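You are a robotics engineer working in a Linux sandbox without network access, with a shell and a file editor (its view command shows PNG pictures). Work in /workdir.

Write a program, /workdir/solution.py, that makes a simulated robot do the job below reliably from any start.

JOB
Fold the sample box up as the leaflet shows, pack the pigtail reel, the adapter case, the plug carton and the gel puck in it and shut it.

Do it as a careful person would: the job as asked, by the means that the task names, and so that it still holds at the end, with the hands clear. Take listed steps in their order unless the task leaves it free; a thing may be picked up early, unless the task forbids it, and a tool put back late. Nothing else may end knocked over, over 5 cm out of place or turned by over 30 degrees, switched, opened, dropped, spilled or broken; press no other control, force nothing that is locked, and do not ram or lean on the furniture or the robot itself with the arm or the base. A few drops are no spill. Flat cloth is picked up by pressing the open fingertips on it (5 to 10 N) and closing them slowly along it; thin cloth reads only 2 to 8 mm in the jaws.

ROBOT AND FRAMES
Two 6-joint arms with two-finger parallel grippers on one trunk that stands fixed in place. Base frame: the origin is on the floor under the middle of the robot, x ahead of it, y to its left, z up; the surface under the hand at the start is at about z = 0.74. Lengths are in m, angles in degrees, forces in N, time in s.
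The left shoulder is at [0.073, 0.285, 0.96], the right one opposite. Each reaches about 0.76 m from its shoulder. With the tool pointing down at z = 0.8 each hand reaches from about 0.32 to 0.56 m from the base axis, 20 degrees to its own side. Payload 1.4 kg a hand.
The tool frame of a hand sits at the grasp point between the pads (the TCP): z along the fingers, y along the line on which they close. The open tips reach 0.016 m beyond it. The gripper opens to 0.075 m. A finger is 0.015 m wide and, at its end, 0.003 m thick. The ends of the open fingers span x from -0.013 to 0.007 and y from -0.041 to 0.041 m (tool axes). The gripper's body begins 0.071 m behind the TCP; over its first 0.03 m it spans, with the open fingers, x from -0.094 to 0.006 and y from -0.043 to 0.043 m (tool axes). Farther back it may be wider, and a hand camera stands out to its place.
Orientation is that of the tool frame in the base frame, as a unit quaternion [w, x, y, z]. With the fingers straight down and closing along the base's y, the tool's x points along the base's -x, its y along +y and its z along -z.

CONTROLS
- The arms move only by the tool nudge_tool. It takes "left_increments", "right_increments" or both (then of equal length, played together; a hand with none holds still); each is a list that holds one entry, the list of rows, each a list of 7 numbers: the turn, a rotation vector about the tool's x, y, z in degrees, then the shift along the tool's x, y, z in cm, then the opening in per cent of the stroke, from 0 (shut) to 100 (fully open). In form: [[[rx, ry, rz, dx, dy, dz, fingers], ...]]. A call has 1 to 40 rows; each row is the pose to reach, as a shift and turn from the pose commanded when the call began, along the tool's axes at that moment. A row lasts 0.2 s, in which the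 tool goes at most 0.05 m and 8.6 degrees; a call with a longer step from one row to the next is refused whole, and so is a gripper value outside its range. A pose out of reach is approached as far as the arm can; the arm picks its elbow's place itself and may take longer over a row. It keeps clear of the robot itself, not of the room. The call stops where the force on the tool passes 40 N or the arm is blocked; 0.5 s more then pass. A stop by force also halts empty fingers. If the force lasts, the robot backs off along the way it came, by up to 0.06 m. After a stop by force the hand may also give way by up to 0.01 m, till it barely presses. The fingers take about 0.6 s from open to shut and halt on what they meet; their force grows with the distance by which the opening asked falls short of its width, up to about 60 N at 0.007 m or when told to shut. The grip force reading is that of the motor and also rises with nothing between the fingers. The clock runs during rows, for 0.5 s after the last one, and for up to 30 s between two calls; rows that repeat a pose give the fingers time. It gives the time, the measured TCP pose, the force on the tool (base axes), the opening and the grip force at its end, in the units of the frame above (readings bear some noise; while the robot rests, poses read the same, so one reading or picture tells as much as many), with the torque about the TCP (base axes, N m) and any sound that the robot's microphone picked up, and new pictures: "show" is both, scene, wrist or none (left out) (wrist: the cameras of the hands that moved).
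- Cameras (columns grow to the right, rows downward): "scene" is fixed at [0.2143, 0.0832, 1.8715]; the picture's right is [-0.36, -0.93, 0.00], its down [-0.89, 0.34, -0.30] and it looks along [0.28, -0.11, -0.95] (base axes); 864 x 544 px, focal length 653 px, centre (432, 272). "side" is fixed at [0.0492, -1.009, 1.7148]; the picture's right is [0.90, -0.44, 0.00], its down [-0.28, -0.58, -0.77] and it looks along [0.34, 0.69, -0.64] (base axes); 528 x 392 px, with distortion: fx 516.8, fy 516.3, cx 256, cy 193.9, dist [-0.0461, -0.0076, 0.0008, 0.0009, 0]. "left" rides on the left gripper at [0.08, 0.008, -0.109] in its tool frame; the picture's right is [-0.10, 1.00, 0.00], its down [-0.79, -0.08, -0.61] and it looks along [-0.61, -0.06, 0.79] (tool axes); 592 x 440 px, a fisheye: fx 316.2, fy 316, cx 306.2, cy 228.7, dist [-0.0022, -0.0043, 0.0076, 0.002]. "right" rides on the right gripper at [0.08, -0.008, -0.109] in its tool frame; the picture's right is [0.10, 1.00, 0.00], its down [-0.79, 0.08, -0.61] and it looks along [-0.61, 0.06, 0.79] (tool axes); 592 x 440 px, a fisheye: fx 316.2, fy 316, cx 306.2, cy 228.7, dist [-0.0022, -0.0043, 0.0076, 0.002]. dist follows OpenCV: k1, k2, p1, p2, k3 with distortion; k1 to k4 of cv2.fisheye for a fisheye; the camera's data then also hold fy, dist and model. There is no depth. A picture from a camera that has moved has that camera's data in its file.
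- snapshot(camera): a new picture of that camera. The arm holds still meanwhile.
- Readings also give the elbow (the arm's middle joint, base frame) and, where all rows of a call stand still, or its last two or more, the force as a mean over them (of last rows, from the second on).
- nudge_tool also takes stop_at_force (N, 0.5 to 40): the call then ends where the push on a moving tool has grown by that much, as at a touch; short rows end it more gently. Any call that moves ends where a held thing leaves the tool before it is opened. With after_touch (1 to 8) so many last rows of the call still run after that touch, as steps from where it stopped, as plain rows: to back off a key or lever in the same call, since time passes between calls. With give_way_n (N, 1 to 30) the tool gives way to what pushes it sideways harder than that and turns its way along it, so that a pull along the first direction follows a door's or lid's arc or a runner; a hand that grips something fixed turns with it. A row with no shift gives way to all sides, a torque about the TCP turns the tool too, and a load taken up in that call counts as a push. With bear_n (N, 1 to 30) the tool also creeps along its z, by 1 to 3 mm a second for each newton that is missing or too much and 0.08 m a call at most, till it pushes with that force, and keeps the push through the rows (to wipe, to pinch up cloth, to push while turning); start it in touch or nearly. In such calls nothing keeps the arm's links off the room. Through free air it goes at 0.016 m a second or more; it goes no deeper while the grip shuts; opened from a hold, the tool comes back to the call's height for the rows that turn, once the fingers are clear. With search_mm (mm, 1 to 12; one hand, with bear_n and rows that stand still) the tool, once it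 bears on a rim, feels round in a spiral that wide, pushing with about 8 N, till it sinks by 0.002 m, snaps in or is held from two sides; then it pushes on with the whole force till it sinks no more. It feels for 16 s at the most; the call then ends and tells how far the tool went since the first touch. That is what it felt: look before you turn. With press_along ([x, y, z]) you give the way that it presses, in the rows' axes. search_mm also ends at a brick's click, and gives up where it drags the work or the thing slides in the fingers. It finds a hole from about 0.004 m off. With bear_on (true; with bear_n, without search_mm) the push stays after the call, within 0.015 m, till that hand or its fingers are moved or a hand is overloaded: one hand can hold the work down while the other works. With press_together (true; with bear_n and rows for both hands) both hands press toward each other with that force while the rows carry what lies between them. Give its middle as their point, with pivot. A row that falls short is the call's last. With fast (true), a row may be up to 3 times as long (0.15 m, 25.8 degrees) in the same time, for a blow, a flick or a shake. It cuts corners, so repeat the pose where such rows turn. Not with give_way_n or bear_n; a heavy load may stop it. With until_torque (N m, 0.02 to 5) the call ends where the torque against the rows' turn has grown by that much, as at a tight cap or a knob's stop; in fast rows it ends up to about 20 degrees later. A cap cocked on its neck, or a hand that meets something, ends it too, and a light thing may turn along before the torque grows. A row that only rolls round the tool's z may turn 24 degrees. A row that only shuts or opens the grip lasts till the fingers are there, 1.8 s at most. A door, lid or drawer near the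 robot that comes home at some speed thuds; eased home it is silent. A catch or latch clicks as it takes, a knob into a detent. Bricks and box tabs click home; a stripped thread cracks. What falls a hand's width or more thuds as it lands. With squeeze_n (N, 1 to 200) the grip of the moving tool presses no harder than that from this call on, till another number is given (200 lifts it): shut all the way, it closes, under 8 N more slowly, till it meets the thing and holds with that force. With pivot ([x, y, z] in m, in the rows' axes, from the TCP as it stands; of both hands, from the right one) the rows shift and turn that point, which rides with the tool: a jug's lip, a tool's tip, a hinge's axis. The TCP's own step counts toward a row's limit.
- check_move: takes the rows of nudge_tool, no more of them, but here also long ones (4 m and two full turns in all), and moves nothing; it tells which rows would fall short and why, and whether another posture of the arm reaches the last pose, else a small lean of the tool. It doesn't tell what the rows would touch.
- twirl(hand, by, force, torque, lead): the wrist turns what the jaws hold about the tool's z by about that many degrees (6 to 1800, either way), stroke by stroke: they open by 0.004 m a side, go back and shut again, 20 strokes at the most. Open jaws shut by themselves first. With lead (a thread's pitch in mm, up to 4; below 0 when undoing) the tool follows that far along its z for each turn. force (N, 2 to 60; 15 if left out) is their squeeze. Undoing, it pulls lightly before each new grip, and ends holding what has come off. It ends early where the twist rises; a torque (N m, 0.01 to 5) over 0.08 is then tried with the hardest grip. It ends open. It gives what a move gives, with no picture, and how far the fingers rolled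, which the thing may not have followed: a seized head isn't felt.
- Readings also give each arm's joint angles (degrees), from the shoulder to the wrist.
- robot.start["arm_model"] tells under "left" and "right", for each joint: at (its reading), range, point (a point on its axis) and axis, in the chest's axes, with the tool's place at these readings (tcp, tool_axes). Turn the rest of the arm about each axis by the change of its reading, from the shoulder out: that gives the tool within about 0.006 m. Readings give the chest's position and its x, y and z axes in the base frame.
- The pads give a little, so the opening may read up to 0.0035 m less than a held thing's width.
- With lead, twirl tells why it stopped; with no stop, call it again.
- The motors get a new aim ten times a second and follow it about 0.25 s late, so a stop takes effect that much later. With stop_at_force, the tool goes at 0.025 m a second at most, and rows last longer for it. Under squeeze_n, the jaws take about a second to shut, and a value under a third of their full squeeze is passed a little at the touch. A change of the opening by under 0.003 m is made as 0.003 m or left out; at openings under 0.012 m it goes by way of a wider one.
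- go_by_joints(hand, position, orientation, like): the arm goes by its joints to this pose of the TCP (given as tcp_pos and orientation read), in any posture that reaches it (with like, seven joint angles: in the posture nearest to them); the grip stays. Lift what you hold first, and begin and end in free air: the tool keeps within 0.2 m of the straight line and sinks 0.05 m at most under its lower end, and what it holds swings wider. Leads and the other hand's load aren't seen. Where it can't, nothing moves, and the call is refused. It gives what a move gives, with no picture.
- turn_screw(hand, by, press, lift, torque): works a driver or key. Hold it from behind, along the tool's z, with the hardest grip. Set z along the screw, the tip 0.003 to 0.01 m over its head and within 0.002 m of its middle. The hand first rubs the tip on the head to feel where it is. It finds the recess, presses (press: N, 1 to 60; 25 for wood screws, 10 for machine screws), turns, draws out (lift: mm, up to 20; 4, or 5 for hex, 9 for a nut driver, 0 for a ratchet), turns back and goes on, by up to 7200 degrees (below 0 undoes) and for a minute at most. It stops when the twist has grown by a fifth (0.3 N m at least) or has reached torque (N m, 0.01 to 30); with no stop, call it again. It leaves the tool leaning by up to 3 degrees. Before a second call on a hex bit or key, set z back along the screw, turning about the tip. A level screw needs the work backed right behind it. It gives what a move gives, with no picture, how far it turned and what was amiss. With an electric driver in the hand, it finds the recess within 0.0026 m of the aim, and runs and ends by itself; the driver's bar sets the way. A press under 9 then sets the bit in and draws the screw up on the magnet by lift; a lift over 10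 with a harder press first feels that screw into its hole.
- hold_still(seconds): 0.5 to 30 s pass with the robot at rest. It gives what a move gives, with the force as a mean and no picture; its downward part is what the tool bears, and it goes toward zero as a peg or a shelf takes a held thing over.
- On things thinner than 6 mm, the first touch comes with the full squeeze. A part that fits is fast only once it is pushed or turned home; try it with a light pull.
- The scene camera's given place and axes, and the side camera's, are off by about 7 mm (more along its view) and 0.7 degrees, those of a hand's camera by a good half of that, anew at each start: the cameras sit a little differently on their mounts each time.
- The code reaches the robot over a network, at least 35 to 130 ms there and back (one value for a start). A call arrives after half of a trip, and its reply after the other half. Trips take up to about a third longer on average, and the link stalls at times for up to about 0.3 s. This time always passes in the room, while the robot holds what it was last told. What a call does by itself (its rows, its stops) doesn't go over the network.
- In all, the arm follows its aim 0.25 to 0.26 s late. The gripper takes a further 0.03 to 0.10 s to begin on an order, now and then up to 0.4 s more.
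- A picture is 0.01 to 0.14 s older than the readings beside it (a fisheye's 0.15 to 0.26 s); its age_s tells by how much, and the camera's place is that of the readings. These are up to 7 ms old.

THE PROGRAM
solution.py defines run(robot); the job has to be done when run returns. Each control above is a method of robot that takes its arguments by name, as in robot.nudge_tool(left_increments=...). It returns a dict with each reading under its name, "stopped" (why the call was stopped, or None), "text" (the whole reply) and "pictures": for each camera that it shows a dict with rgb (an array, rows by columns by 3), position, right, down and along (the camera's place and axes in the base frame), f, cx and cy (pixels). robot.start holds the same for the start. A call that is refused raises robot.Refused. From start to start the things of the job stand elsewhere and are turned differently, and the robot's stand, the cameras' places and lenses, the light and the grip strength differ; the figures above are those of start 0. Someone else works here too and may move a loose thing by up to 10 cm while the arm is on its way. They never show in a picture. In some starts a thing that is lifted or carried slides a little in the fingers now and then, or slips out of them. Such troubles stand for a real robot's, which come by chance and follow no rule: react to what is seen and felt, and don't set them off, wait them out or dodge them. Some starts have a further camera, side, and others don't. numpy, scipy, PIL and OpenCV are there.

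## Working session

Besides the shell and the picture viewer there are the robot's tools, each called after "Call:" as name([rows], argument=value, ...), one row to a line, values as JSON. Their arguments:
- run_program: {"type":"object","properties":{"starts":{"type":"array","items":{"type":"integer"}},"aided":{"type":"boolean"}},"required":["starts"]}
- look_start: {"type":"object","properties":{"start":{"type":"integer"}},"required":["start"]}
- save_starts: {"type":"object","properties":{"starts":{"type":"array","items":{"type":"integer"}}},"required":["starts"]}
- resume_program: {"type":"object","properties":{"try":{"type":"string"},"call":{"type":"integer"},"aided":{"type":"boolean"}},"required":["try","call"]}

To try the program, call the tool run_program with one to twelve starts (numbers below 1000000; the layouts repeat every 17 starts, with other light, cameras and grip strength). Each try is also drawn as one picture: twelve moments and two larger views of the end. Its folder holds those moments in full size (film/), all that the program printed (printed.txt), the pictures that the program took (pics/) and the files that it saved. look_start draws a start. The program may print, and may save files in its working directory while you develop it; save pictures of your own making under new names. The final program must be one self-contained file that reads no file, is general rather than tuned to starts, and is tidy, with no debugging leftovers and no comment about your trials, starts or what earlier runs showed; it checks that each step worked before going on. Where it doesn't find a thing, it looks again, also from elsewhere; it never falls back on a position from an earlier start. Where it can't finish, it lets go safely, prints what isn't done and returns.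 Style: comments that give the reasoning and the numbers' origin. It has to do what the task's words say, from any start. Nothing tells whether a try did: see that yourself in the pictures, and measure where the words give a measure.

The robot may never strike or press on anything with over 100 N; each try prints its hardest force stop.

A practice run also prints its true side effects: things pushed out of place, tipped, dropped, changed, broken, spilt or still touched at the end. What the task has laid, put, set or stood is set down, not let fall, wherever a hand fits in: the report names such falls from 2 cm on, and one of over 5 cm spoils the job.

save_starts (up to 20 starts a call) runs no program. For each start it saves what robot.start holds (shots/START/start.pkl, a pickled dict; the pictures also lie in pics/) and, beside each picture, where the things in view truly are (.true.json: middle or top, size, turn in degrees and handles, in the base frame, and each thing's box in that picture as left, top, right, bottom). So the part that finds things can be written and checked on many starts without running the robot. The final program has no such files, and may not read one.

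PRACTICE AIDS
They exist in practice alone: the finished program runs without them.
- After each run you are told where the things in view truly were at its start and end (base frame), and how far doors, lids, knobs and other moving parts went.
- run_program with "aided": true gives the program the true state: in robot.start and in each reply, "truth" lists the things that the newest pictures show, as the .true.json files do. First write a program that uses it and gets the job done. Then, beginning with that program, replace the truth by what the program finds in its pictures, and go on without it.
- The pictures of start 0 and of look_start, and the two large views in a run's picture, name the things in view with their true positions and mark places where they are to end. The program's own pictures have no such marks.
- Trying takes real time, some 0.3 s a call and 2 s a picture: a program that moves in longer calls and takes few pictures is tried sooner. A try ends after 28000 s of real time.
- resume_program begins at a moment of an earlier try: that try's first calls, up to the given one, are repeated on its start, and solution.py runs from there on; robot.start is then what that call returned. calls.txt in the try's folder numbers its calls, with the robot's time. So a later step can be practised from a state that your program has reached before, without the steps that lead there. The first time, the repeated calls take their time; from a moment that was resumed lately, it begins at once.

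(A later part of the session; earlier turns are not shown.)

View /workdir/runs/114_start1024/film.png

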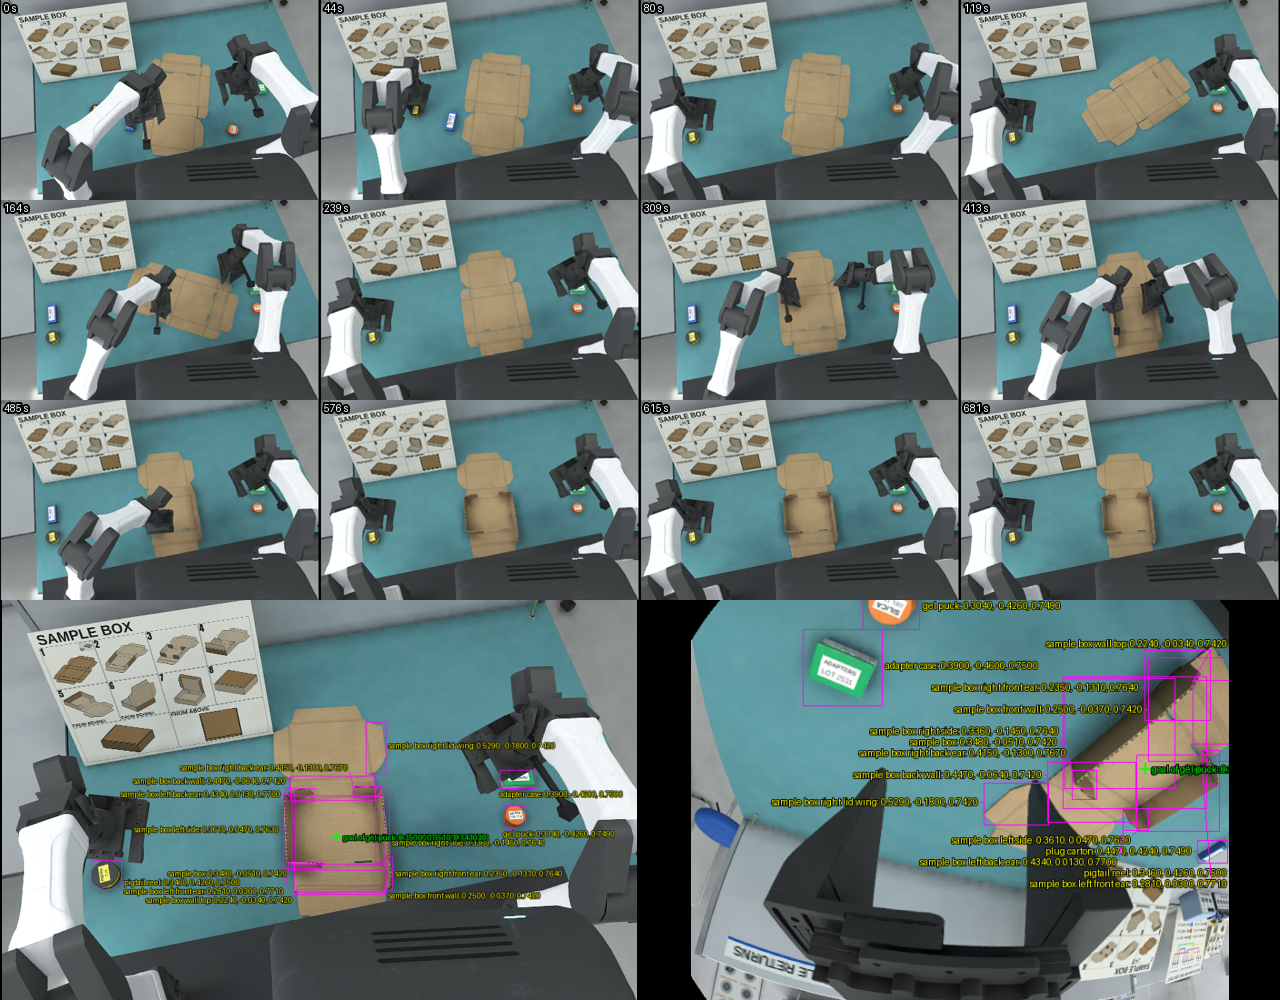

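```bash
cd /workdir && cat src/e_fold.py
```

```text
# ---------------------------------------------------------------- pinching, holding and creasing

SET = 0.59  # a crease that is held bent for some seconds keeps this share of the angle
YIELD = 1.3  # N m per m of crease: the torque at which the card sets, from the wrist's readings
SIDE_OF = {"left": -1, "right": 1}  # the sign of the box's x at each hand's side, with the lid away from the robot

# Where the box is worked on, chosen from the arms' reach.
# With the lid away it lies at the first of two places, or as far towards the second as the leaflet's stand demands.
LID_AWAY = on_table(0.39, -0.035, -92), on_table(0.37, -0.07, -96)
LID_RIGHT = on_table(0.39, 0.03, 180)
LID_RAISED = on_table(0.43, 0.04, 183)
PACKING = on_table(0.41, 0.02, 232)


def spring(panel, angle, rest=0):
    """The torque that holds a crease at this angle. A new one yields at 14 degrees, an old one where it was bent to."""
    _, _, axis, outline = PANELS[panel]
    return YIELD * np.ptp(outline @ axis[:2]) * np.clip((angle - rest) / max(14, rest / SET - rest), 0, 1)


def press(rig, hand, point, force, lean=25):
    """Holds the box down at a point of it with the shut fingers, which lean out of the other hand's way."""
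    def target(option, height=0.0):
        pitch, flip = option
        z = turn(-pitch * Y) @ (-UP * cos(lean) - SIDE[hand] * Y * sin(lean))
        return tool(z, flip * X, apply(rig.estimate.box(), [*point, CARD + 0.001 + height]))

    way = easiest(hand, [(pitch, flip) for pitch in range(-10, 31, 5) for flip in (-1, 1)],
                  lambda o: [target(o), target(o, 0.04)], lambda o: abs(o[0]) / 5)
    park(rig, OTHER[hand])
    travel(rig, hand, target(way, 0.03), 0)
    home_in(rig, hand, lambda: target(way, 0.03), 0.006)
    rig.go(hand, Leg(target(way), step=0.007), Leg(target(way), push=-force * UP))
    rig.note(f"pressing {force} {way}", hand)


def let_up(rig, hand):
    rig.go(hand, Leg(rig.arms[hand].aimed_pose()))
    park(rig, hand)


def plan_pinch(hand, places, point, into, leans=range(-40, 41, 5)):
    """The grip on a panel, in the flat blank's frame, that the hand can keep through these places of it.

    The fingertips lie at `point`; the fingers run along `into`, leaning in the card's plane as little as may be."""
    def grip(option):
        z = turn(option[0] * UP) @ into
        return tool(z, option[1] * np.cross(UP, z), np.array([*point, CARD / 2][:3]))

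    options = [(lean, flip) for lean in leans for flip in (-1, 1)]
    return grip(easiest(hand, options, lambda o: [P @ grip(o) for P in places], lambda o: abs(o[0]) / 8))


def check_card(rig, hand):
    """The jaws read about 2 mm on one layer of card and 9 mm on the rolled front wall."""
    if not 0.0008 < rig.arms[hand].gap_read < 0.013:
        raise Trouble(f"the {hand} hand hasn't got the card")


def shut_on_card(rig, hand, leg):
    rig.go(hand, leg._replace(gap=0, wait=5), squeeze_n=200)
    rig.note("pinched", hand)
    check_card(rig, hand)


def pinch(rig, hand, panel, G, depth, gap=0.04, ahead=0):
    """Takes a standing panel over its edge; the hand may come turned `ahead` degrees into the fold."""
    def taken():
        return rig.place_of(panel, {panel: rig.angle(panel) + ahead}) @ G

    def astride(back=0.0):
        return shift(apply(rig.place_of(panel) @ G, TIP) - apply(taken(), TIP)) @ taken() @ shift(-back * UP)

    travel(rig, hand, astride(depth + 0.018), gap)
    home_in(rig, hand, lambda: astride(depth + 0.012), 0.003)
    rig.go(hand, Leg(astride(), step=0.01))
    shut_on_card(rig, hand, Leg(taken(), step=0.006))
    rig.estimate.expect(panel, rig.angle(panel) + ahead, 4)


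def follow_grip(rig, hand, panel, G):
    """The box slides with a pinch, so the hand's pose tells where it has got to."""
    check_card(rig, hand)
    T, grip = rig.arms[hand].pose(), frames(rig.estimate.angles())[panel] @ G
    B = on_table(0, 0, yaw_of(T @ inv(grip)))
    rig.estimate.put_box(shift(apply(T, TIP) - apply(B @ grip, TIP)) @ B, 6, 4)


def unhand(rig, hand, depth, gap=0.03):
    T = rig.arms[hand].aimed_pose()
    rig.go(hand, Leg(T, gap, wait=2), Leg(T @ shift(-(depth + 0.02) * UP), step=0.015), sliding=True)


def turning(T, place, crease, torque, down):
    """The leg to T that presses down and turns with this torque about a crease, whose panel is at `place`."""
    axis, push = place[:3, :3] @ PANELS[crease][2], -down * UP
    torque -= np.cross(apply(T, TIP) - apply(place, PANELS[crease][1]), push) @ axis
    return Leg(T, push=push, twist=torque * axis)


def bending(rig, G, crease, span=np.inf, panel=None):
    """Legs that hold a pinched panel with a crease at an angle.

    Where no other hand holds the box, the table takes the torque `span` from the crease, so the hand presses down."""
    def leg(angle, torque):
        T = rig.place_of(panel or crease, {crease: angle}) @ G
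        return turning(T, rig.place_of(crease, {crease: angle}), crease, torque, 2.5 + torque / span)

    return leg


def crease_over(rig, hand, crease, top, leg, back_to=None, reached=None, **options):
    """Folds a crease to `top` with leg(angle, torque), waits for the card to set and follows it back.

    Where the crease needn't follow the hand all the way, reached() tells how far it has."""
    before = rig.rests.get(crease, 0)
    rig.go(hand, *[leg(a, spring(crease, a, before)) for a in np.arange(top, rig.angle(crease), -5)[::-1]],
           leg(top, spring(crease, top, SET * top)), **options)
    rig.call("hold_still", seconds=4)
    rest = SET * (reached() if reached else top)
    rig.note(f"held {rest / SET:.0f}", hand)
    rig.go(hand, *[leg(a, spring(crease, a, rest)) for a in np.linspace(top, rest if back_to is None else back_to, 12)],
           **options)
    rig.rests[crease] = rest
    rig.estimate.expect(crease, rest if back_to is None else back_to, 5)


# ---------------------------------------------------------------- moving the box

def is_at(rig, goal):
    D = inv(goal) @ rig.estimate.box()
    return np.linalg.norm(D[:2, 3]) < 0.018 and abs(yaw_of(D)) < 4.5


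# The middles of the ears and wings: a push on so small a panel meets the mat's friction right under the finger.
SPOTS = [np.array([s * x, y, CARD]) for s in (-1, 1) for x, y in ((0.113, -0.098), (0.113, 0.096), (0.103, 0.2))]


def way_to(rig, goal):
    return [between(rig.estimate.box(), goal, t) for t in np.linspace(0, 1, 8)]


def stand_gap(rig, places, enough=0.015):
    """How near the flat blank comes to the leaflet's stand at these places."""
    rim = np.vstack([apply(B, RIM[1])[:, :2] for B in places])
    return min(enough, rig.stand.query(rim)[0].min())


def next_stroke(rig, goal):
    """A turn of over 60 degrees, or one that would brush the stand, is made about the blank's middle, off the stand."""
    yaw = yaw_of(rig.estimate.box())
    swing = wrap(yaw_of(goal) - yaw)
    if abs(swing) < 12 or abs(swing) < 60 and stand_gap(rig, way_to(rig, goal)[1:]) > 0.005:
        return goal
    yaw += swing / np.ceil(abs(swing) / 60)
    options = [on_table(0.42, y, yaw) @ shift(-0.063 * Y) for y in (-0.1, -0.115, -0.13, -0.145)]
    return max(options, key=lambda B: stand_gap(rig, way_to(rig, B)[1:]))


def slide_blank(rig, goal):
    """Draws the flat blank towards goal with both hands: fingers grip card (0.8) better than the mat does (0.5)."""
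    def touching(hand, hold, B, height=0.001):
        spot, pitch = hold
        place = apply(B, spot + height * UP)
        outward = unit((place - shoulder(hand)) * [1, 1, 0])
        return tool(outward * sin(pitch) - UP * cos(pitch) - 0.25 * SIDE[hand] * Y, -X - 0.3 * outward, place)

    def merit(hand, hold):
        return min(12, ease(hand, [touching(hand, hold, B, h) for B in ends for h in (0, 0.03)])) - abs(hold[1]) / 6

    def worth(pair):
        """The hands need 0.14 m beside each other."""
        apart = min((B[:3, :3] @ (pair["left"][0] - pair["right"][0]))[1] for B in ends)
        return min(merit(hand, pair[hand]) for hand in HANDS) + 10 * apart - 1000 * max(0, 0.14 - apart)

    goal = next_stroke(rig, goal)
    ends = rig.estimate.box(), goal
    lefts, rights = ([max(((spot, pitch) for pitch in range(-10, 50, 4)), key=lambda hold: merit(hand, hold))
                      for spot in SPOTS] for hand in HANDS)
    holds = max(({"left": left, "right": right} for left in lefts for right in rights), key=worth)
    for hand in HANDS:
        travel(rig, hand, touching(hand, holds[hand], rig.estimate.box(), 0.025), 0)
    for hand in HANDS:
        home_in(rig, hand, lambda: touching(hand, holds[hand], rig.estimate.box(), 0.025), 0.005)
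    start, drag = rig.estimate.box(), dict.fromkeys(HANDS, ZERO)
    aims = {hand: touching(hand, holds[hand], start) for hand in HANDS}
    rig.move({hand: [Leg(T, step=0.012), Leg(T, push=-10 * UP, wait=1)] for hand, T in aims.items()})
    # The mat's friction isn't known, so each hand adds to its pull by how far it trails: 0.2 N a millimetre.
    for t in np.r_[np.linspace(0, 1, 1 + steps_between(start, goal, 0.025, 10))[1:], [1] * 3]:
        aims = {hand: touching(hand, holds[hand], between(start, goal, t)) for hand in HANDS}
        rig.move({hand: [Leg(T, push=drag[hand] - 10 * UP, wait=1)] for hand, T in aims.items()})
        lags = {hand: (apply(T, TIP) - apply(rig.arms[hand].pose(), TIP)) * [1, 1, 0] for hand, T in aims.items()}
        if t == 1 and max(map(np.linalg.norm, lags.values())) < 0.005:
            break
        for hand in HANDS:
            drag[hand] = drag[hand] + 200 * lags[hand]
            drag[hand] *= min(1, 7 / np.linalg.norm(drag[hand]))
    rig.note("slid", *HANDS)
    rig.move({hand: [Leg(T, push=-6 * UP), Leg(T), Leg(shift(0.05 * UP) @ T)] for hand, T in aims.items()})
    rig.estimate.put_box(goal, 12, 4)


def take_wall(rig, hand, wall, places):
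    """Pinches the middle of a side or of the rolled front wall, in a way that suits these places of the box."""
    point, into = ((0, -0.098, 0.0049), Y) if wall == "front" else ((0.1115 * wall[1], 0), -wall[1] * X)
    G = plan_pinch(hand, [B @ frames(rig.estimate.angles())[wall] for B in places], point, into)
    pinch(rig, hand, wall, G, 0.025, 0.034)
    return G


# Rolls of the hand that pinches the front wall, with the pushes that keep the box from tipping over its back.
DRAW = ((-8, 8), (-14, 12), (-19, 16), (-24, 20))


def reseat_tabs(rig, hand):
    """Handling can lift the front wall's tabs out unheard, and the wall then springs open when it is let go.

    So the hand first draws them home as in seat_tabs, and rolls back with a grip that lets the pads slip."""
    T, axis = rig.arms[hand].pose(), rig.estimate.box()[:3, 0]
    legs = [Leg(about(apply(T, TIP), tilt * axis) @ T, push=-down * UP, wait=3) for tilt, down in DRAW[:3]]
    rig.go(hand, Leg(T), *[leg for leg in legs if ease(hand, [leg.pose]) > 0], sliding=True, squeeze_n=30)
    rig.go(hand, Leg(T, push=-3 * UP), sliding=True, squeeze_n=10)
    rig.note("reseated", hand)
    rig.estimate.box_touched(3, 1)


def bring(rig, hand, wall, G, goal):
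    """Draws the box to goal by a pinched wall."""
    grip = frames(rig.estimate.angles())[wall] @ G
    if not is_at(rig, goal):
        rig.go(hand, *[Leg(shift(0.006 * UP) @ B @ grip, step=0.012) for B in way_to(rig, goal)],
               Leg(goal @ grip, push=-UP, step=0.005))
        follow_grip(rig, hand, wall, G)
    if wall == "front":
        reseat_tabs(rig, hand)


def place_box(rig, goal):
    """Brings the box to goal with the first hand that reaches a standing wall all the way."""
    if is_at(rig, goal):
        return
    sides = [("side", s) for s in (-1, 1) if rig.angle(("side", s)) > 55]
    walls = ["front"] if rig.angle("inner") > 85 else sides
    if not walls:
        slide_blank(rig, goal)
        survey(rig)
        return
    holds = [(hand, wall) for hand in HANDS for wall in walls]
    hand, wall = max(holds, key=lambda hold: wall_ease(rig, *hold, goal))
    park(rig, OTHER[hand])
    G = take_wall(rig, hand, wall, way_to(rig, goal))
    bring(rig, hand, wall, G, goal)
    unhand(rig, hand, 0.025)
    rig.look(hand)


def wall_ease(rig, hand, wall, goal):
    """How easily an upright hand keeps hold of a wall on the box's way to goal."""
    middle, along = (-0.073 * Y, X) if wall == "front" else (0.0915 * wall[1] * X, Y)
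    return max(ease(hand, [B @ tool(-UP, flip * along, middle + 0.022 * UP) for B in way_to(rig, goal)])
               for flip in (-1, 1))


# ---------------------------------------------------------------- the leaflet's steps 2 and 3: sides and ears

def ear_height(rig, s):
    return apply(rig.place_of(("ear", s, 1)), [0.1135 * s, 0.115, 0])[2] - TABLE


def raise_ear(rig, hand, force):
    """Gives the far ear a set, so that a finger can get under the flat blank.

    A finger stands on the table, pushes its pad against the ear's bevelled corner and lifts it by friction."""
    s = SIDE_OF[hand]
    ear, gap = ("ear", s, 1), 0.045
    corner, inward = np.array([s * 0.1296, 0.1156, 0.0007]), np.array([-0.89 * s, -0.45, 0])

    def leg(option, offset=ZERO, push=ZERO, angle=0, **more):
        lean, flip = option
        z = (inward * sin(8) - UP * cos(8)) * cos(lean) + np.cross(UP, inward) * sin(lean)
        x = flip * np.cross(inward * cos(8) + UP * sin(8), z)
        point = finger(-np.sign(np.cross(z, x) @ inward), gap)
        B, F = rig.estimate.box(), frames({ear: angle})[ear]
        return Leg(B @ tool(z, x, apply(F, corner) + offset, point), gap, (B @ F)[:3, :3] @ push, 0.004, at=point,
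                   **more)

    def fingertip():
        return apply(inv(rig.estimate.box()) @ rig.arms[hand].pose(), leg(way).at)

    way = easiest(hand, [(lean, flip) for lean in range(-24, 25, 3) for flip in (-1, 1)],
                  lambda o: [leg(o, angle=a).pose for a in (0, 50)], lambda o: abs(o[0]) / 3)
    travel(rig, hand, leg(way, 0.012 * (UP - inward)).pose, gap)
    home_in(rig, hand, lambda: leg(way, 0.012 * (UP - inward)).pose)
    rig.go(hand, leg(way, -0.01 * inward, -5 * UP, wait=2), leg(way, ZERO, 5 * inward - 4 * UP),
           leg(way, ZERO, (force + 1) * inward - 3 * UP, wait=2))
    rig.note("at the edge", hand)
    # The soft arm trails by a varying amount, so the lift goes on until the fingertip is high enough.
    for angles in ((4, 8, 16), (24,), (32,), (40,), (48,), (56,), (64,), (72,)):
        rig.go(hand, *[leg(way, ZERO, force * inward + 1.5 * UP, a) for a in angles])
        lost = (fingertip() - corner)[0] * -s > 0.016
        if lost or fingertip()[2] > 0.031:
            break
    rig.note(f"lift {force} {angles[-1]} {np.round(1000 * fingertip())}", hand)
    if not lost:
        rig.call("hold_still", seconds=3)
    rig.go(hand, leg(way, -0.03 * inward + 0.02 * lost * UP, ZERO, angles[-1])._replace(step=0.01))
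    rig.estimate.box_touched()
    rig.estimate.expect(ear, 20 * (not lost), 8)
    rig.look(hand, each(ear, 0, 50))


def get_under(rig, hand, G, slope):
< truncated lines 316-522 >
...-1): 90}


def roll_front(rig):
    """With the jaws wide open, one finger first gets under the sloping front wall and stands it up.

    It comes in lengthwise, since from above it would catch on the curl. The jaws close with the hand
    lying so flat and high that the other finger passes 0.01 m over the inner wall's edge."""
    def before():
        return astride_front(rig, 62, STROKE, 0.031, front=np.clip(rig.angle("front"), 30, 60), clear=0.012).pose

    place_box(rig, LID_RIGHT)
    press(rig, "right", (0, 0.06), 22, 35)
    travel(rig, "left", before() @ shift(-0.045 * UP), STROKE)
    home_in(rig, "left", lambda: before() @ shift(-0.045 * UP), 0.005)
    rig.go("left", Leg(before(), step=0.01))
    home_in(rig, "left", before, 0.003)
    rig.go("left", astride_front(rig, 62, STROKE, 0.031, (3, 2), front=65, wait=2),
           astride_front(rig, 64, STROKE, 0.031, (5, 2), front=80),
           astride_front(rig, 66, STROKE, 0.031, (6, 1), wait=2))
    rig.note("roll stand", "left")
    rig.go("left", *[astride_front(rig, 66, width, 0.031, (6, 0)) for width in (0.068, 0.061, 0.054, 0.047)],
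           sliding=True, squeeze_n=25)
    rig.note("roll close", "left")
    for stage in ROLL:
        rig.go("left", astride_front(rig, *stage, wait=2), sliding=True, squeeze_n=25)
        rig.note(f"roll {stage[0]}", "left")
        if rig.reply["left_finger_force"] > 13:  # twice what the creases take
            raise Trouble("a finger has met the inner wall's edge")
    if rig.arms["left"].pose()[2, 3] - rig.arms["left"].aimed_pose()[2, 3] > 0.014:
        raise Trouble("the inner wall doesn't get past the ears")
    seat_tabs(rig)
    let_up(rig, "right")


def tabs_home(rig):
    """Nothing else in this job clicks."""
    return rig.clicks >= 2


def seat_tabs(rig):
    """The tabs scrape over the base to their slots and click in when the inner wall is drawn down by 1 mm.

    Rolling the shut hand moves one pad against the other: outward it lifts the inner wall, so that the
    tabs don't jam on the way, and inward it draws that wall down."""
    def squeeze(tilt, width, force, down=1, wait=4):
        leg = astride_front(rig, tilt, width, 0.014, (2, -down), gap=0, wait=wait)
        rig.go("left", leg, sliding=True, squeeze_n=force)

    squeeze(2, 0.018, 40)
    for force in (30, 40, 50):
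        squeeze(6, 0.012, 40)
        squeeze(6, 0.01, 200, wait=8)
        squeeze(-2, 0.01, force)
        rig.note("squeezed", "left")
        if not 0.006 < rig.arms["left"].gap_read < 0.015:
            raise Trouble("the two walls don't lie flat between the fingers")
        for tilt, down in DRAW:
            if not tabs_home(rig):
                squeeze(tilt, 0.012, force, down)
                rig.note(f"dragged {tilt}", "left")
        rig.go("left", astride_front(rig, 0, 0.01, 0.014, (0, -3), gap=0), sliding=True, squeeze_n=10)
        if tabs_home(rig):
            break
    else:
        raise Trouble("the tabs haven't clicked into their slots")
    for crease, angle in LOCKED.items():
        rig.estimate.expect(crease, angle, 1)
    rig.estimate.box_touched()
    unhand(rig, "left", 0.035)


# ---------------------------------------------------------------- steps 6 and 7: back wall, wings and flap

def raise_back(rig):
    """The tray is tipped over the back wall, which stays flat on the table, as far as the arm reaches."""
    def tipped(angle):
        return rig.estimate.box() @ about(PANELS["back"][1], -angle * X)

    def leg(angle, torque):
        """Pressed down so hard, the back wall bears the torque within its own height and spares the lid's crease."""
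        return turning(tipped(angle) @ grip, rig.estimate.box(), "back", -torque, 3 + 15 * torque)

    top = 86
    place_box(rig, LID_RIGHT)
    park(rig, "left")
    G = take_wall(rig, "right", "front", [tipped(a) for a in (0, 45, top)])
    grip = frames(rig.estimate.angles())["front"] @ G
    rig.estimate.expect("back", 0, 1)
    crease_over(rig, "right", "back", top, leg, back_to=0)
    follow_grip(rig, "right", "front", G)
    rig.estimate.expect("back", 36, 6)
    reseat_tabs(rig, "right")
    unhand(rig, "right", 0.025)


def leaning(x, y, yaw, tilt):
    """A place of the box with its back lifted off the table."""
    return on_table(x, y, yaw) @ about(-0.078 * Y, tilt * X)


# How the left hand offers each wing to the right one, whose wrist then has room for the whole fold.
OFFERED = {-1: leaning(0.42, 0.02, 130, 12), 1: leaning(0.46, -0.01, 152, 16)}


def fold_wing(rig, s):
    """The right hand takes the wing from its far end, where its body passes over the lid."""
    wing, top = ("wing", s), 150

    def grip(slant):
        return tool(-Y * cos(slant) - s * X * sin(slant), -s * X, np.array([0.116 * s, 0.231, CARD / 2]))

    def leg(angle, torque):
        P = rig.place_of(wing, {wing: angle})
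        return turning(P @ G, P, wing, torque, 0)

    G = grip(easiest("right", range(10, 31, 5), cost=lambda slant: -slant / 4, poses_of=lambda slant: [
        rig.place_of(wing, {wing: a}) @ grip(slant) for a in np.linspace(rig.angle(wing), top, 7)]))
    pinch(rig, "right", wing, G, 0.022)
    crease_over(rig, "right", wing, top, leg)
    check_card(rig, "right")
    unhand(rig, "right", 0.06)


def fold_flap(rig):
    """The flap is left springy, since only its rub on the front wall holds the lid shut."""
    def place(angle):
        """Towards the end the arm has to bear the lid down a little."""
        return rig.place_of("flap", {"flap": angle, "back": rig.angle("back") - np.interp(angle, (50, top), (0, 10))})

    def leg(angle, torque):
        return turning(place(angle) @ G, place(angle), "flap", torque, 0)

    top = 100
    G = plan_pinch("right", [place(a) for a in np.linspace(rig.angle("flap"), top, 4)], (0, 0.279), -Y)
    pinch(rig, "right", "flap", G, 0.024)
    crease_over(rig, "right", "flap", top, leg)
    check_card(rig, "right")
    unhand(rig, "right", 0.025)


def wing_done(rig, s):
    return rig.angle(("wing", s)) > 80


def flap_done(rig):
    return rig.angle("flap") > 42


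def fold_lid_edges(rig):
    """The left hand holds the box by its front wall all the while, and leaves it ready for packing."""
    def offer(B):
        rig.go("left", Leg(B @ grip, push=-3 * UP, step=0.008))
        check_card(rig, "left")
        rig.estimate.put_box(rig.arms["left"].pose() @ inv(grip), 4, 2, lying=False)
        for crease in ("back", "lid"):
            rig.estimate.expect(crease, rig.angle(crease), 3)
        rig.look("left")

    park(rig, "right")
    G = take_wall(rig, "left", "front", [rig.estimate.box(), *OFFERED.values(), LID_RAISED, PACKING])
    grip = frames(rig.estimate.angles())["front"] @ G
    try:
        for s in (-1, 1):
            if not wing_done(rig, s):
                offer(OFFERED[s])
                fold_wing(rig, s)
        if not flap_done(rig):
            offer(LID_RAISED)
            fold_flap(rig)
    except Trouble:
        let_go(rig, ["right"])
        rig.go("left", Leg(LID_RAISED @ grip, step=0.008))
        raise
    finally:
        park(rig, "right")
    offer(LID_RAISED)
    bring(rig, "left", "front", G, PACKING)
    unhand(rig, "left", 0.025)


# ---------------------------------------------------------------- step 8: the lid

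def rise(rig):
    """The angle by which the lid stands open."""
    return 180 - rig.angle("back") - rig.angle("lid")


def from_behind(rig, tilt, upper, gap, push=ZERO, **more):
    """The right hand's leg with its upper fingertip at a point of the box, leaning back by `tilt`.

    The flatter the hand lies, the more it has to point away from the robot for the wrist's sake."""
    B, R = rig.estimate.box(), turn(-np.interp(tilt, (35, 70), (8, 40)) * UP)
    z = turn(np.interp(tilt, (35, 70), (8, 0)) * Y) @ R @ (-Y * sin(tilt) - UP * cos(tilt))
    T = B @ tool(z, R @ X, upper, finger(1, gap))
    return Leg(T, gap, B[:3, :3] @ push, 0.012, at=finger(1, gap))._replace(**more)


def under_lid(rig, back, lid, tilt, gap=0.0, force=0.0, along=0.055, clear=0.0, **more):
    """The upper fingertip pushes on the lid's outside, so far along from its hinge."""
    F = frames({"back": back, "lid": lid})["lid"]
    return from_behind(rig, tilt, apply(F, [0, 0.1213 + along, -0.001 - clear]), gap, force * F[:3, 2], **more)


def brace(rig, force=0.0, clear=0.0, height=0.034, **more):
    """The right hand's shut fingers back the box up."""
    return from_behind(rig, 35, np.array([0, 0.083 + clear, height]), 0, -force * Y, **more)


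def cradle(rig, rising, flap, push=(0, 0), clear=0.0, back=86, **more):
    """The left hand has the lid's front corner between its fingertips, one on the lid, one 26 mm down the flap."""
    F, tilt = frames({"back": back, "lid": 180 - back - rising, "flap": flap}), np.clip(56 - rising, 10, 35)
    outer, normal = apply(F["flap"], [0, 0.2905, -clear]), F["lid"][:3, 2]
    width = (apply(F["lid"], [0, 0.26, -clear]) - outer) @ normal / ((Y * cos(tilt) + UP * sin(tilt)) @ normal)
    return from_front(rig, tilt, outer, width, push, step=0.006)._replace(**more)


def on_lid(rig, rising, tilt, width, push=(0, 0), **more):
    """The left hand's inner fingertip bears on the lid, 20 mm from its front edge."""
    inner = apply(frames({"back": 86, "lid": 94 - rising})["lid"], [0, 0.2445, 0])
    return from_front(rig, tilt, inner - width * (Y * cos(tilt) + UP * sin(tilt)), width, push, **more)


def swing_lid(rig):
    """The right hand brings the lid over until its wings have slid in behind the sides.

    The left one holds the front wall down, and then only backs it up, out of the flap's way."""
    back, lid = rig.angle("back"), rig.angle("lid")
    park(rig, "right")
    G = take_wall(rig, "left", "front", way_to(rig, LID_RAISED))
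    bring(rig, "left", "front", G, LID_RAISED)
    rig.go("left", Leg(rig.arms["left"].aimed_pose(), push=-6 * UP), squeeze_n=200)
    rig.look("left")
    if back + lid < 60:
        travel(rig, "right", under_lid(rig, back, lid, 70, along=0.17, clear=0.03).pose, 0)
        rig.go("right", under_lid(rig, back, lid, 70, along=0.1, clear=0.015),
               under_lid(rig, back + 12, lid, 70, along=0.075, clear=0.006), under_lid(rig, 62, lid + 2, 68, 0, 1.5),
               under_lid(rig, 75, lid + 5, 66, 0.01, 2))
    else:
        travel(rig, "right", under_lid(rig, back, lid, 66, clear=0.04).pose, 0)
        rig.go("right", under_lid(rig, back, lid, 66))
    rig.go("right", under_lid(rig, 91, max(10, lid - 10), 63, 0.025, 3), under_lid(rig, 92, 26, 56, 0.04, 4))
    rig.note("lid up", "right")
    rig.go("left", astride_front(rig, 0, 0.01, 0.022, gap=0), astride_front(rig, 0, 0.03, 0.03, (3, 0), wait=1),
           astride_front(rig, 25, 0.033, 0.033, (3, 0)), astride_front(rig, 55, 0.035, 0.036, (3, 0)),
           astride_front(rig, 55, 0.018, 0.036, (3, 0)), sliding=True)
    for lid, tilt, gap in ((40, 48, 0.05), (50, 42, 0.055), (58, 37, 0.058), (65, 33, 0.06)):
        rig.go("right", under_lid(rig, 91, lid, tilt, gap, 4, wait=1), sliding=True)
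        rig.note(f"lid {lid}", "right")
    rig.go("right", under_lid(rig, 90, 63, 34, 0.06, 2), sliding=True)
    rig.go("left", astride_front(rig, 55, 0.018, 0.036, clear=0.045), astride_front(rig, 45, 0.03, 0.1, clear=0.045),
           sliding=True)
    rig.estimate.expect("back", 89, 3)
    rig.estimate.expect("lid", 66, 5)
    rig.estimate.box_touched(4, 2)
    rig.look("left", each("lid", 35, 85))


def tuck_flap(rig):
    """The left hand folds the flap in past the front wall and lowers the lid, while the right one backs the box up."""
    def near():
        return cradle(rig, rise(rig), rig.angle("flap"), clear=0.008, back=rig.angle("back"))

    def backed(leg, force):
        rig.move({"left": [leg._replace(wait=2)], "right": [brace(rig, force, wait=2)]}, sliding=True)
        rig.note("tuck", "left", "right")

    rig.go("left", near()._replace(pose=shift(0.02 * UP) @ near().pose, step=0.015), near())
    home_in(rig, "left", lambda: near().pose)
    flap = rig.angle("flap")
    rig.go("left", cradle(rig, rise(rig), flap + 8, (1, -1), back=rig.angle("back")),
           cradle(rig, 22, flap + 10, (1, -2)), sliding=True)
    away = shift(0.02 * UP + 0.03 * rig.estimate.box()[:3, 1]) @ rig.arms["right"].aimed_pose()
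    rig.go("right", Leg(rig.arms["right"].aimed_pose()), Leg(away), brace(rig, 0, 0.02, 0.07), brace(rig, 0, 0.01),
           brace(rig, 1), sliding=True)
    backed(cradle(rig, 22, 80, (2.5, -2)), 1.5)
    backed(cradle(rig, 22, 100, (4, -1.5)), 3)
    for crease, angle, spread in (("back", 86, 3), ("lid", 72, 4), ("flap", 100, 10)):
        rig.estimate.expect(crease, angle, spread)
    rig.estimate.box_touched(4, 2)
    rig.look("left")
    # The flap's edge clears the front wall from 97 degrees on, and is behind it from a rise of 13 degrees down.
    backed(cradle(rig, 21, 110, (4, -1.5)), 3)
    backed(cradle(rig, 15, 108, (4, -2)), 3)
    # The hand rolls, so that the outer fingertip stays 12 mm over the front wall and can't hook into it.
    backed(on_lid(rig, 10, 24, 0.026, (3, -3)), 3)
    backed(on_lid(rig, 6, 6, 0.027, (1, -4)), 1)
    backed(on_lid(rig, 2, -12, 0.028, (0, -4)), 0)
    rig.move({"left": [on_lid(rig, 2, -12, 0.028), on_lid(rig, 22, 0, 0.028)],
              "right": [brace(rig, 0, 0.01), brace(rig, 0, 0.04, 0.06)]}, sliding=True)
    for crease, angle in (("back", 86), ("lid", 88), ("flap", 88)):
        rig.estimate.expect(crease, angle, 3)
    rig.estimate.box_touched(4, 2)
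    rig.look("left", each("lid", 44, 94))


def press_lid(rig):
    """Presses harder and harder until the lid lies level with the walls, where the flap stands on the base."""
    park(rig, "right")
    travel(rig, "left", on_lid(rig, rise(rig) + 12, 8, 0).pose, 0)
    home_in(rig, "left", lambda: on_lid(rig, rise(rig) + 12, 8, 0).pose, 0.004)
    for down in (4, 6, 9, 12):
        leg = on_lid(rig, 0, 8, 0, (0, -down), wait=3)
        rig.go("left", leg)
        if rig.arms["left"].pose()[2, 3] < leg.pose[2, 3] - 0.001:
            break
    rig.call("hold_still", seconds=4)
    rig.note(f"shut {down}", "left")
    sunk = rig.arms["left"].pose()[2, 3] < leg.pose[2, 3] + 0.005
    rig.go("left", on_lid(rig, 0, 8, 0), on_lid(rig, 15, 8, 0))
    if not sunk:
        raise Trouble("the lid won't go down")
    for crease, angle in (("back", 86), ("lid", 94), ("flap", 85)):
        rig.estimate.expect(crease, angle, 1.5)


def shut_lid(rig):
    """Takes the lid on from wherever it stands; below 13 degrees only a tucked flap can be holding it."""
    if rise(rig) > 55:
        swing_lid(rig)
    elif rise(rig) > 13:
        travel(rig, "right", brace(rig, 0, 0.02, 0.07).pose, 0)
        travel(rig, "left", shift(0.03 * UP) @ cradle(rig, rise(rig), rig.angle("flap"), clear=0.008).pose)
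    if rise(rig) > 13:
        tuck_flap(rig)
    if rise(rig) > 13:
        raise Trouble("the flap hasn't stayed in")
    press_lid(rig)
```

```bash
cd /workdir && sed -n 312,525p src/e_fold.py
```

```text
def get_under(rig, hand, G, slope):
    """Slips a finger under the raised ear and pinches it, which lifts the side to `slope`."""
    s = SIDE_OF[hand]
    side, ear = ("side", s), ("ear", s, 1)

    def under(back=0.0, up=0.0):
        """With the jaws 0.04 m open, the lower fingertip just clears the table."""
        offset = (back - 0.007 * sin(slope)) * s * X + (up + 0.007 * cos(slope)) * UP
        return shift(rig.estimate.box()[:3, :3] @ offset) @ rig.place_of(side, {side: slope}) @ G

    travel(rig, hand, under(0.04, 0.012), 0.04)
    home_in(rig, hand, lambda: under(0.035, 0.008))
    inward = -s * rig.estimate.box()[:3, 0]
    rig.go(hand, Leg(under(0.03), push=-2 * UP, step=0.004), Leg(under(), push=3 * inward - UP, step=0.005))
    rig.note("under", hand)
    rig.estimate.expect(ear, 0, 5)
    shut_on_card(rig, hand, bending(rig, G, side, 0.16, ear)(slope, spring(side, slope)))
    rig.estimate.expect(side, slope, 4)


def fold_side(rig, hand):
    """The side is turned by its far ear, whose crease is stiff that way, as far as the wrist goes."""
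    s = SIDE_OF[hand]
    side, ear, slope, top = ("side", s), ("ear", s, 1), 35, 132
    place_box(rig, rig.lid_away)
    G = plan_pinch(hand, [rig.place_of(side, {side: a}) for a in (slope, 90, top)], (0.1135 * s, 0.103), -s * X)
    if rig.angle(side) > slope:
        pinch(rig, hand, ear, G, 0.021)
    else:
        press(rig, OTHER[hand], (-0.04 * s, 0.03), 18)
        for force in (8, 11, 13):
            if ear_height(rig, s) < 0.009:
                raise_ear(rig, hand, force)
        if ear_height(rig, s) < 0.009:
            raise Trouble("the ear won't come off the table")
        get_under(rig, hand, G, slope)
        let_up(rig, OTHER[hand])
    crease_over(rig, hand, side, top, bending(rig, G, side, 0.16, ear))
    follow_grip(rig, hand, ear, G)
    rig.estimate.expect(ear, 8, 8)
    unhand(rig, hand, 0.021, 0.04)


def lay_over(rig, hand):
    """Presses the side farther over with a fingertip, so that it comes to stand upright by itself.

    On a side that leans out, the ears stand too high for the front wall to roll over them. Each push starts
    from where the finger has got to; one that ran ahead of the soft arm would slide down and lose its lever.
    From 135 degrees on the ears meet the flat walls and are bent back, so it goes only a little farther."""
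    def leg(angle, force=0.0, clear=0.0):
        P = rig.place_of(side, {side: angle})
        T = tool(turn(-10 * Y) @ -UP, -X, apply(P, [0.1265 * s, 0, -0.003 - clear]))
        return Leg(T, 0, force * P[:3, 2], 0.01)

    def reached():
        """The fingertip trails the card's middle by 2 mm, which is 3 degrees."""
        x, _, z = apply(inv(rig.estimate.box()) @ rig.arms[hand].pose(), TIP)
        return np.degrees(np.arctan2(z - CARD / 2, s * x - 0.0915)) + 3

    s = SIDE_OF[hand]
    side, force, top = ("side", s), 3, 143
    travel(rig, hand, leg(rig.angle(side), clear=0.02).pose, 0)
    home_in(rig, hand, lambda: leg(rig.angle(side), clear=0.016).pose, 0.003)
    angle = rig.angle(side)
    while angle < top and force < 12:
        rig.go(hand, leg(min(top + 6, angle + 12), force))
        before, angle = angle, reached()
        force += angle < before + 5
    rig.call("hold_still", seconds=4)
    rig.note(f"over {angle:.0f} {force}", hand)
    # Straight up, since the edge slips past a finger that follows it back, which then drags the side outward.
    rig.go(hand, leg(angle), Leg(shift(0.055 * UP) @ leg(angle).pose, step=0.008))
    rig.estimate.expect(side, max(rig.angle(side), SET * angle), 5)
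    rig.estimate.box_touched()
    rig.look(hand, each(side, 65, 105), *[each(("ear", s, end), -40, 20) for end in (-1, 1)])
    rig.note("laid over", hand)


def fold_ear(rig, hand, end):
    """At the near ear the wrist can't roll all the way, so the hand comes already turned into the fold.

    It leans towards the crease, which keeps it 3 cm off the hand that holds the box down.
    An ear that springs back to less than 80 degrees stands out over the next wall's crease and jams it."""
    s, top = SIDE_OF[hand], 141
    ear = ("ear", s, end)
    ahead = max(0, 40 - rig.angle(ear)) * (end < 0)
    G = plan_pinch(hand, [rig.place_of(ear, {ear: a}) for a in np.linspace(rig.angle(ear) + ahead, top, 6)],
                   (0.1135 * s, 0.105 * end), end * Y * sin(15) - s * X * cos(15), range(-9, 10, 3))
    pinch(rig, hand, ear, G, 0.021, 0.05, ahead)
    crease_over(rig, hand, ear, top, bending(rig, G, ear))
    check_card(rig, hand)
    rig.estimate.box_touched()
    unhand(rig, hand, 0.021)
    rig.look(hand)


def fold_ears(rig, hand):
    """The side lifts the box against the hand that holds it down, so that one presses lightly until the ears' turn."""
    s = SIDE_OF[hand]
    place_box(rig, rig.lid_away)
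    press(rig, OTHER[hand], (-0.04 * s, 0), 9, 29)
    for _ in range(2):
        if rig.angle(("side", s)) < 81 and max(rig.angle(("ear", s, end)) for end in (-1, 1)) < 55:
            lay_over(rig, hand)
    rig.go(OTHER[hand], Leg(rig.arms[OTHER[hand]].aimed_pose(), push=-16 * UP))
    for end in (1, -1):
        if rig.angle(("ear", s, end)) < 70:
            fold_ear(rig, hand, end)
    let_up(rig, OTHER[hand])


# ---------------------------------------------------------------- steps 4 and 5: the front wall

def tilted(rig, angle):
    """The box with its front lifted, resting on the end of the flat lid."""
    return rig.estimate.box() @ about(0.3 * Y, -angle * X)


def take_front(rig, G):
    """The right hand tilts the box, so that the left one can take the flat front wall."""
    held = take_wall(rig, "right", ("side", 1), [tilted(rig, 0), tilted(rig, 15)])
    grip = frames(rig.estimate.angles())["side", 1] @ held
    rig.go("right", *[Leg(tilted(rig, a) @ grip) for a in (3, 7, 11, 15)])
    try:
        T = rig.arms["right"].pose() @ inv(grip) @ frames(rig.estimate.angles())["front"] @ G
        travel(rig, "left", T @ shift(-0.085 * UP), 0.06)
        check_card(rig, "right")
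        rig.go("left", Leg(T, step=0.015))
        shut_on_card(rig, "left", Leg(T))
    except Trouble:
        let_go(rig, ["left"])
        rig.go("right", Leg(tilted(rig, 0) @ grip, step=0.012))
        raise
    unhand(rig, "right", 0.025, 0.04)
    park(rig, "right")
    rig.go("left", bending(rig, G, "front", 0.15)(30, spring("front", 30))._replace(step=0.012))
    rig.estimate.expect("front", 30, 4)


def raise_front(rig):
    top = 94  # the ears stop the wall at 92 degrees
    place_box(rig, LID_RIGHT)
    park(rig, "left")
    places = [rig.place_of("front", {"front": a}) for a in (30, 60, top)] + [tilted(rig, 15)]
    # The fingers flare to one side, and have to pass between the ears.
    G = plan_pinch("left", places, (0, -0.109), Y, range(-10, 11, 5)) @ shift(0.008 * X)
    if rig.angle("front") < 22:
        take_front(rig, G)
    else:
        pinch(rig, "left", "front", G, 0.065)
    crease_over(rig, "left", "front", top, bending(rig, G, "front", 0.15))
    follow_grip(rig, "left", "front", G)
    unhand(rig, "left", 0.065, 0.04)


def curl_front(rig):
    """Of two creases in a row only one ever yields, since it grows softer as it does.

    The fingertips lie on the narrow top strip, so that the top crease is the one; the grip is light, so
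    that a card taken too deep slides out as far as it must."""
    def angles(roll):
        return {"front": np.interp(roll, (0, 20), (51, 45)), "top": roll}

    def leg(roll, torque):
        """A push straight down on the top crease keeps that torque off the front wall's foot."""
        T = rig.place_of("inner", angles(roll)) @ G
        return turning(T, rig.place_of("top", angles(roll)), "top", torque, 1 + 15 * torque)

    def reached():
        """If the card doesn't slide, the wall stands up instead, which lifts the fingertips: it is 45 mm high."""
        height = apply(rig.arms["left"].pose(), TIP)[2] - TABLE - CARD / 2
        return min(top, top + 45 - np.degrees(np.arcsin(min(1, height / 0.045))))

    top = 92
    place_box(rig, LID_RIGHT)
    # A second pinch may lie farther out on the strip, since the crease that has yielded before is the softer one.
    G = plan_pinch("left", [rig.place_of("inner", angles(roll)) for roll in (0, top / 2, top)],
                   (0, -0.1245 if "top" in rig.rests else -0.123), Y, range(-20, 21, 5))
    pinch(rig, "left", "top", G, 0.052)
    crease_over(rig, "left", "top", top, leg, reached=reached, squeeze_n=25, sliding=True)
    rig.estimate.expect("front", 45, 8)
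    follow_grip(rig, "left", "inner", G)
    unhand(rig, "left", 0.052, 0.04)


def from_front(rig, tilt, outer, width, push=(0, 0), **more):
    """The left hand's leg with its outer fingertip at a point of the box and the inner one `width` from it.

    The hand leans out over the front wall by `tilt`, and the fingers push inward and upward."""
    B, z = rig.estimate.box(), Y * sin(tilt) - UP * cos(tilt)
    T = B @ tool(z, X, outer + width / 2 * np.cross(X, z))
    return Leg(T, width, B[:3, :3] @ np.array([0, *push]), 0.008)._replace(**more)


def astride_front(rig, tilt, width, height, push=(0, 0), front=90, clear=0.0, **more):
    """The outer fingertip is on the front wall, at a height over its foot."""
    outer = apply(frames({"front": front})["front"], [0, -0.0765 - height, -clear])
    return from_front(rig, tilt, outer, width, push, **more)


# Tilt, width, height and push that keep the inner fingertip some 30 mm down the inner wall, while first the
# top crease and then the inner one fold over the ears. The pushes are the creases' own.
ROLL = ((58, 0.048, 0.03, (5, -1)), (46, 0.048, 0.028, (4, -4)), (34, 0.046, 0.025, (3, -6)),
        (23, 0.043, 0.022, (2, -8)), (13, 0.04, 0.018, (2, -9)), (4, 0.033, 0.015, (3, -7)),
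        (-2, 0.026, 0.014, (4, -3)))
# The creases' angles once the tabs are in, from where the slots lie.
LOCKED = {"front": 89.5, "top": 82, "inner": 98, ("side", -1): 89, ("side", 1): 89, ("ear", -1, -1): 90,
          ("ear", 1, -1): 90}


def roll_front(rig):
    """With the jaws wide open, one finger first gets under the sloping front wall and stands it up.
```

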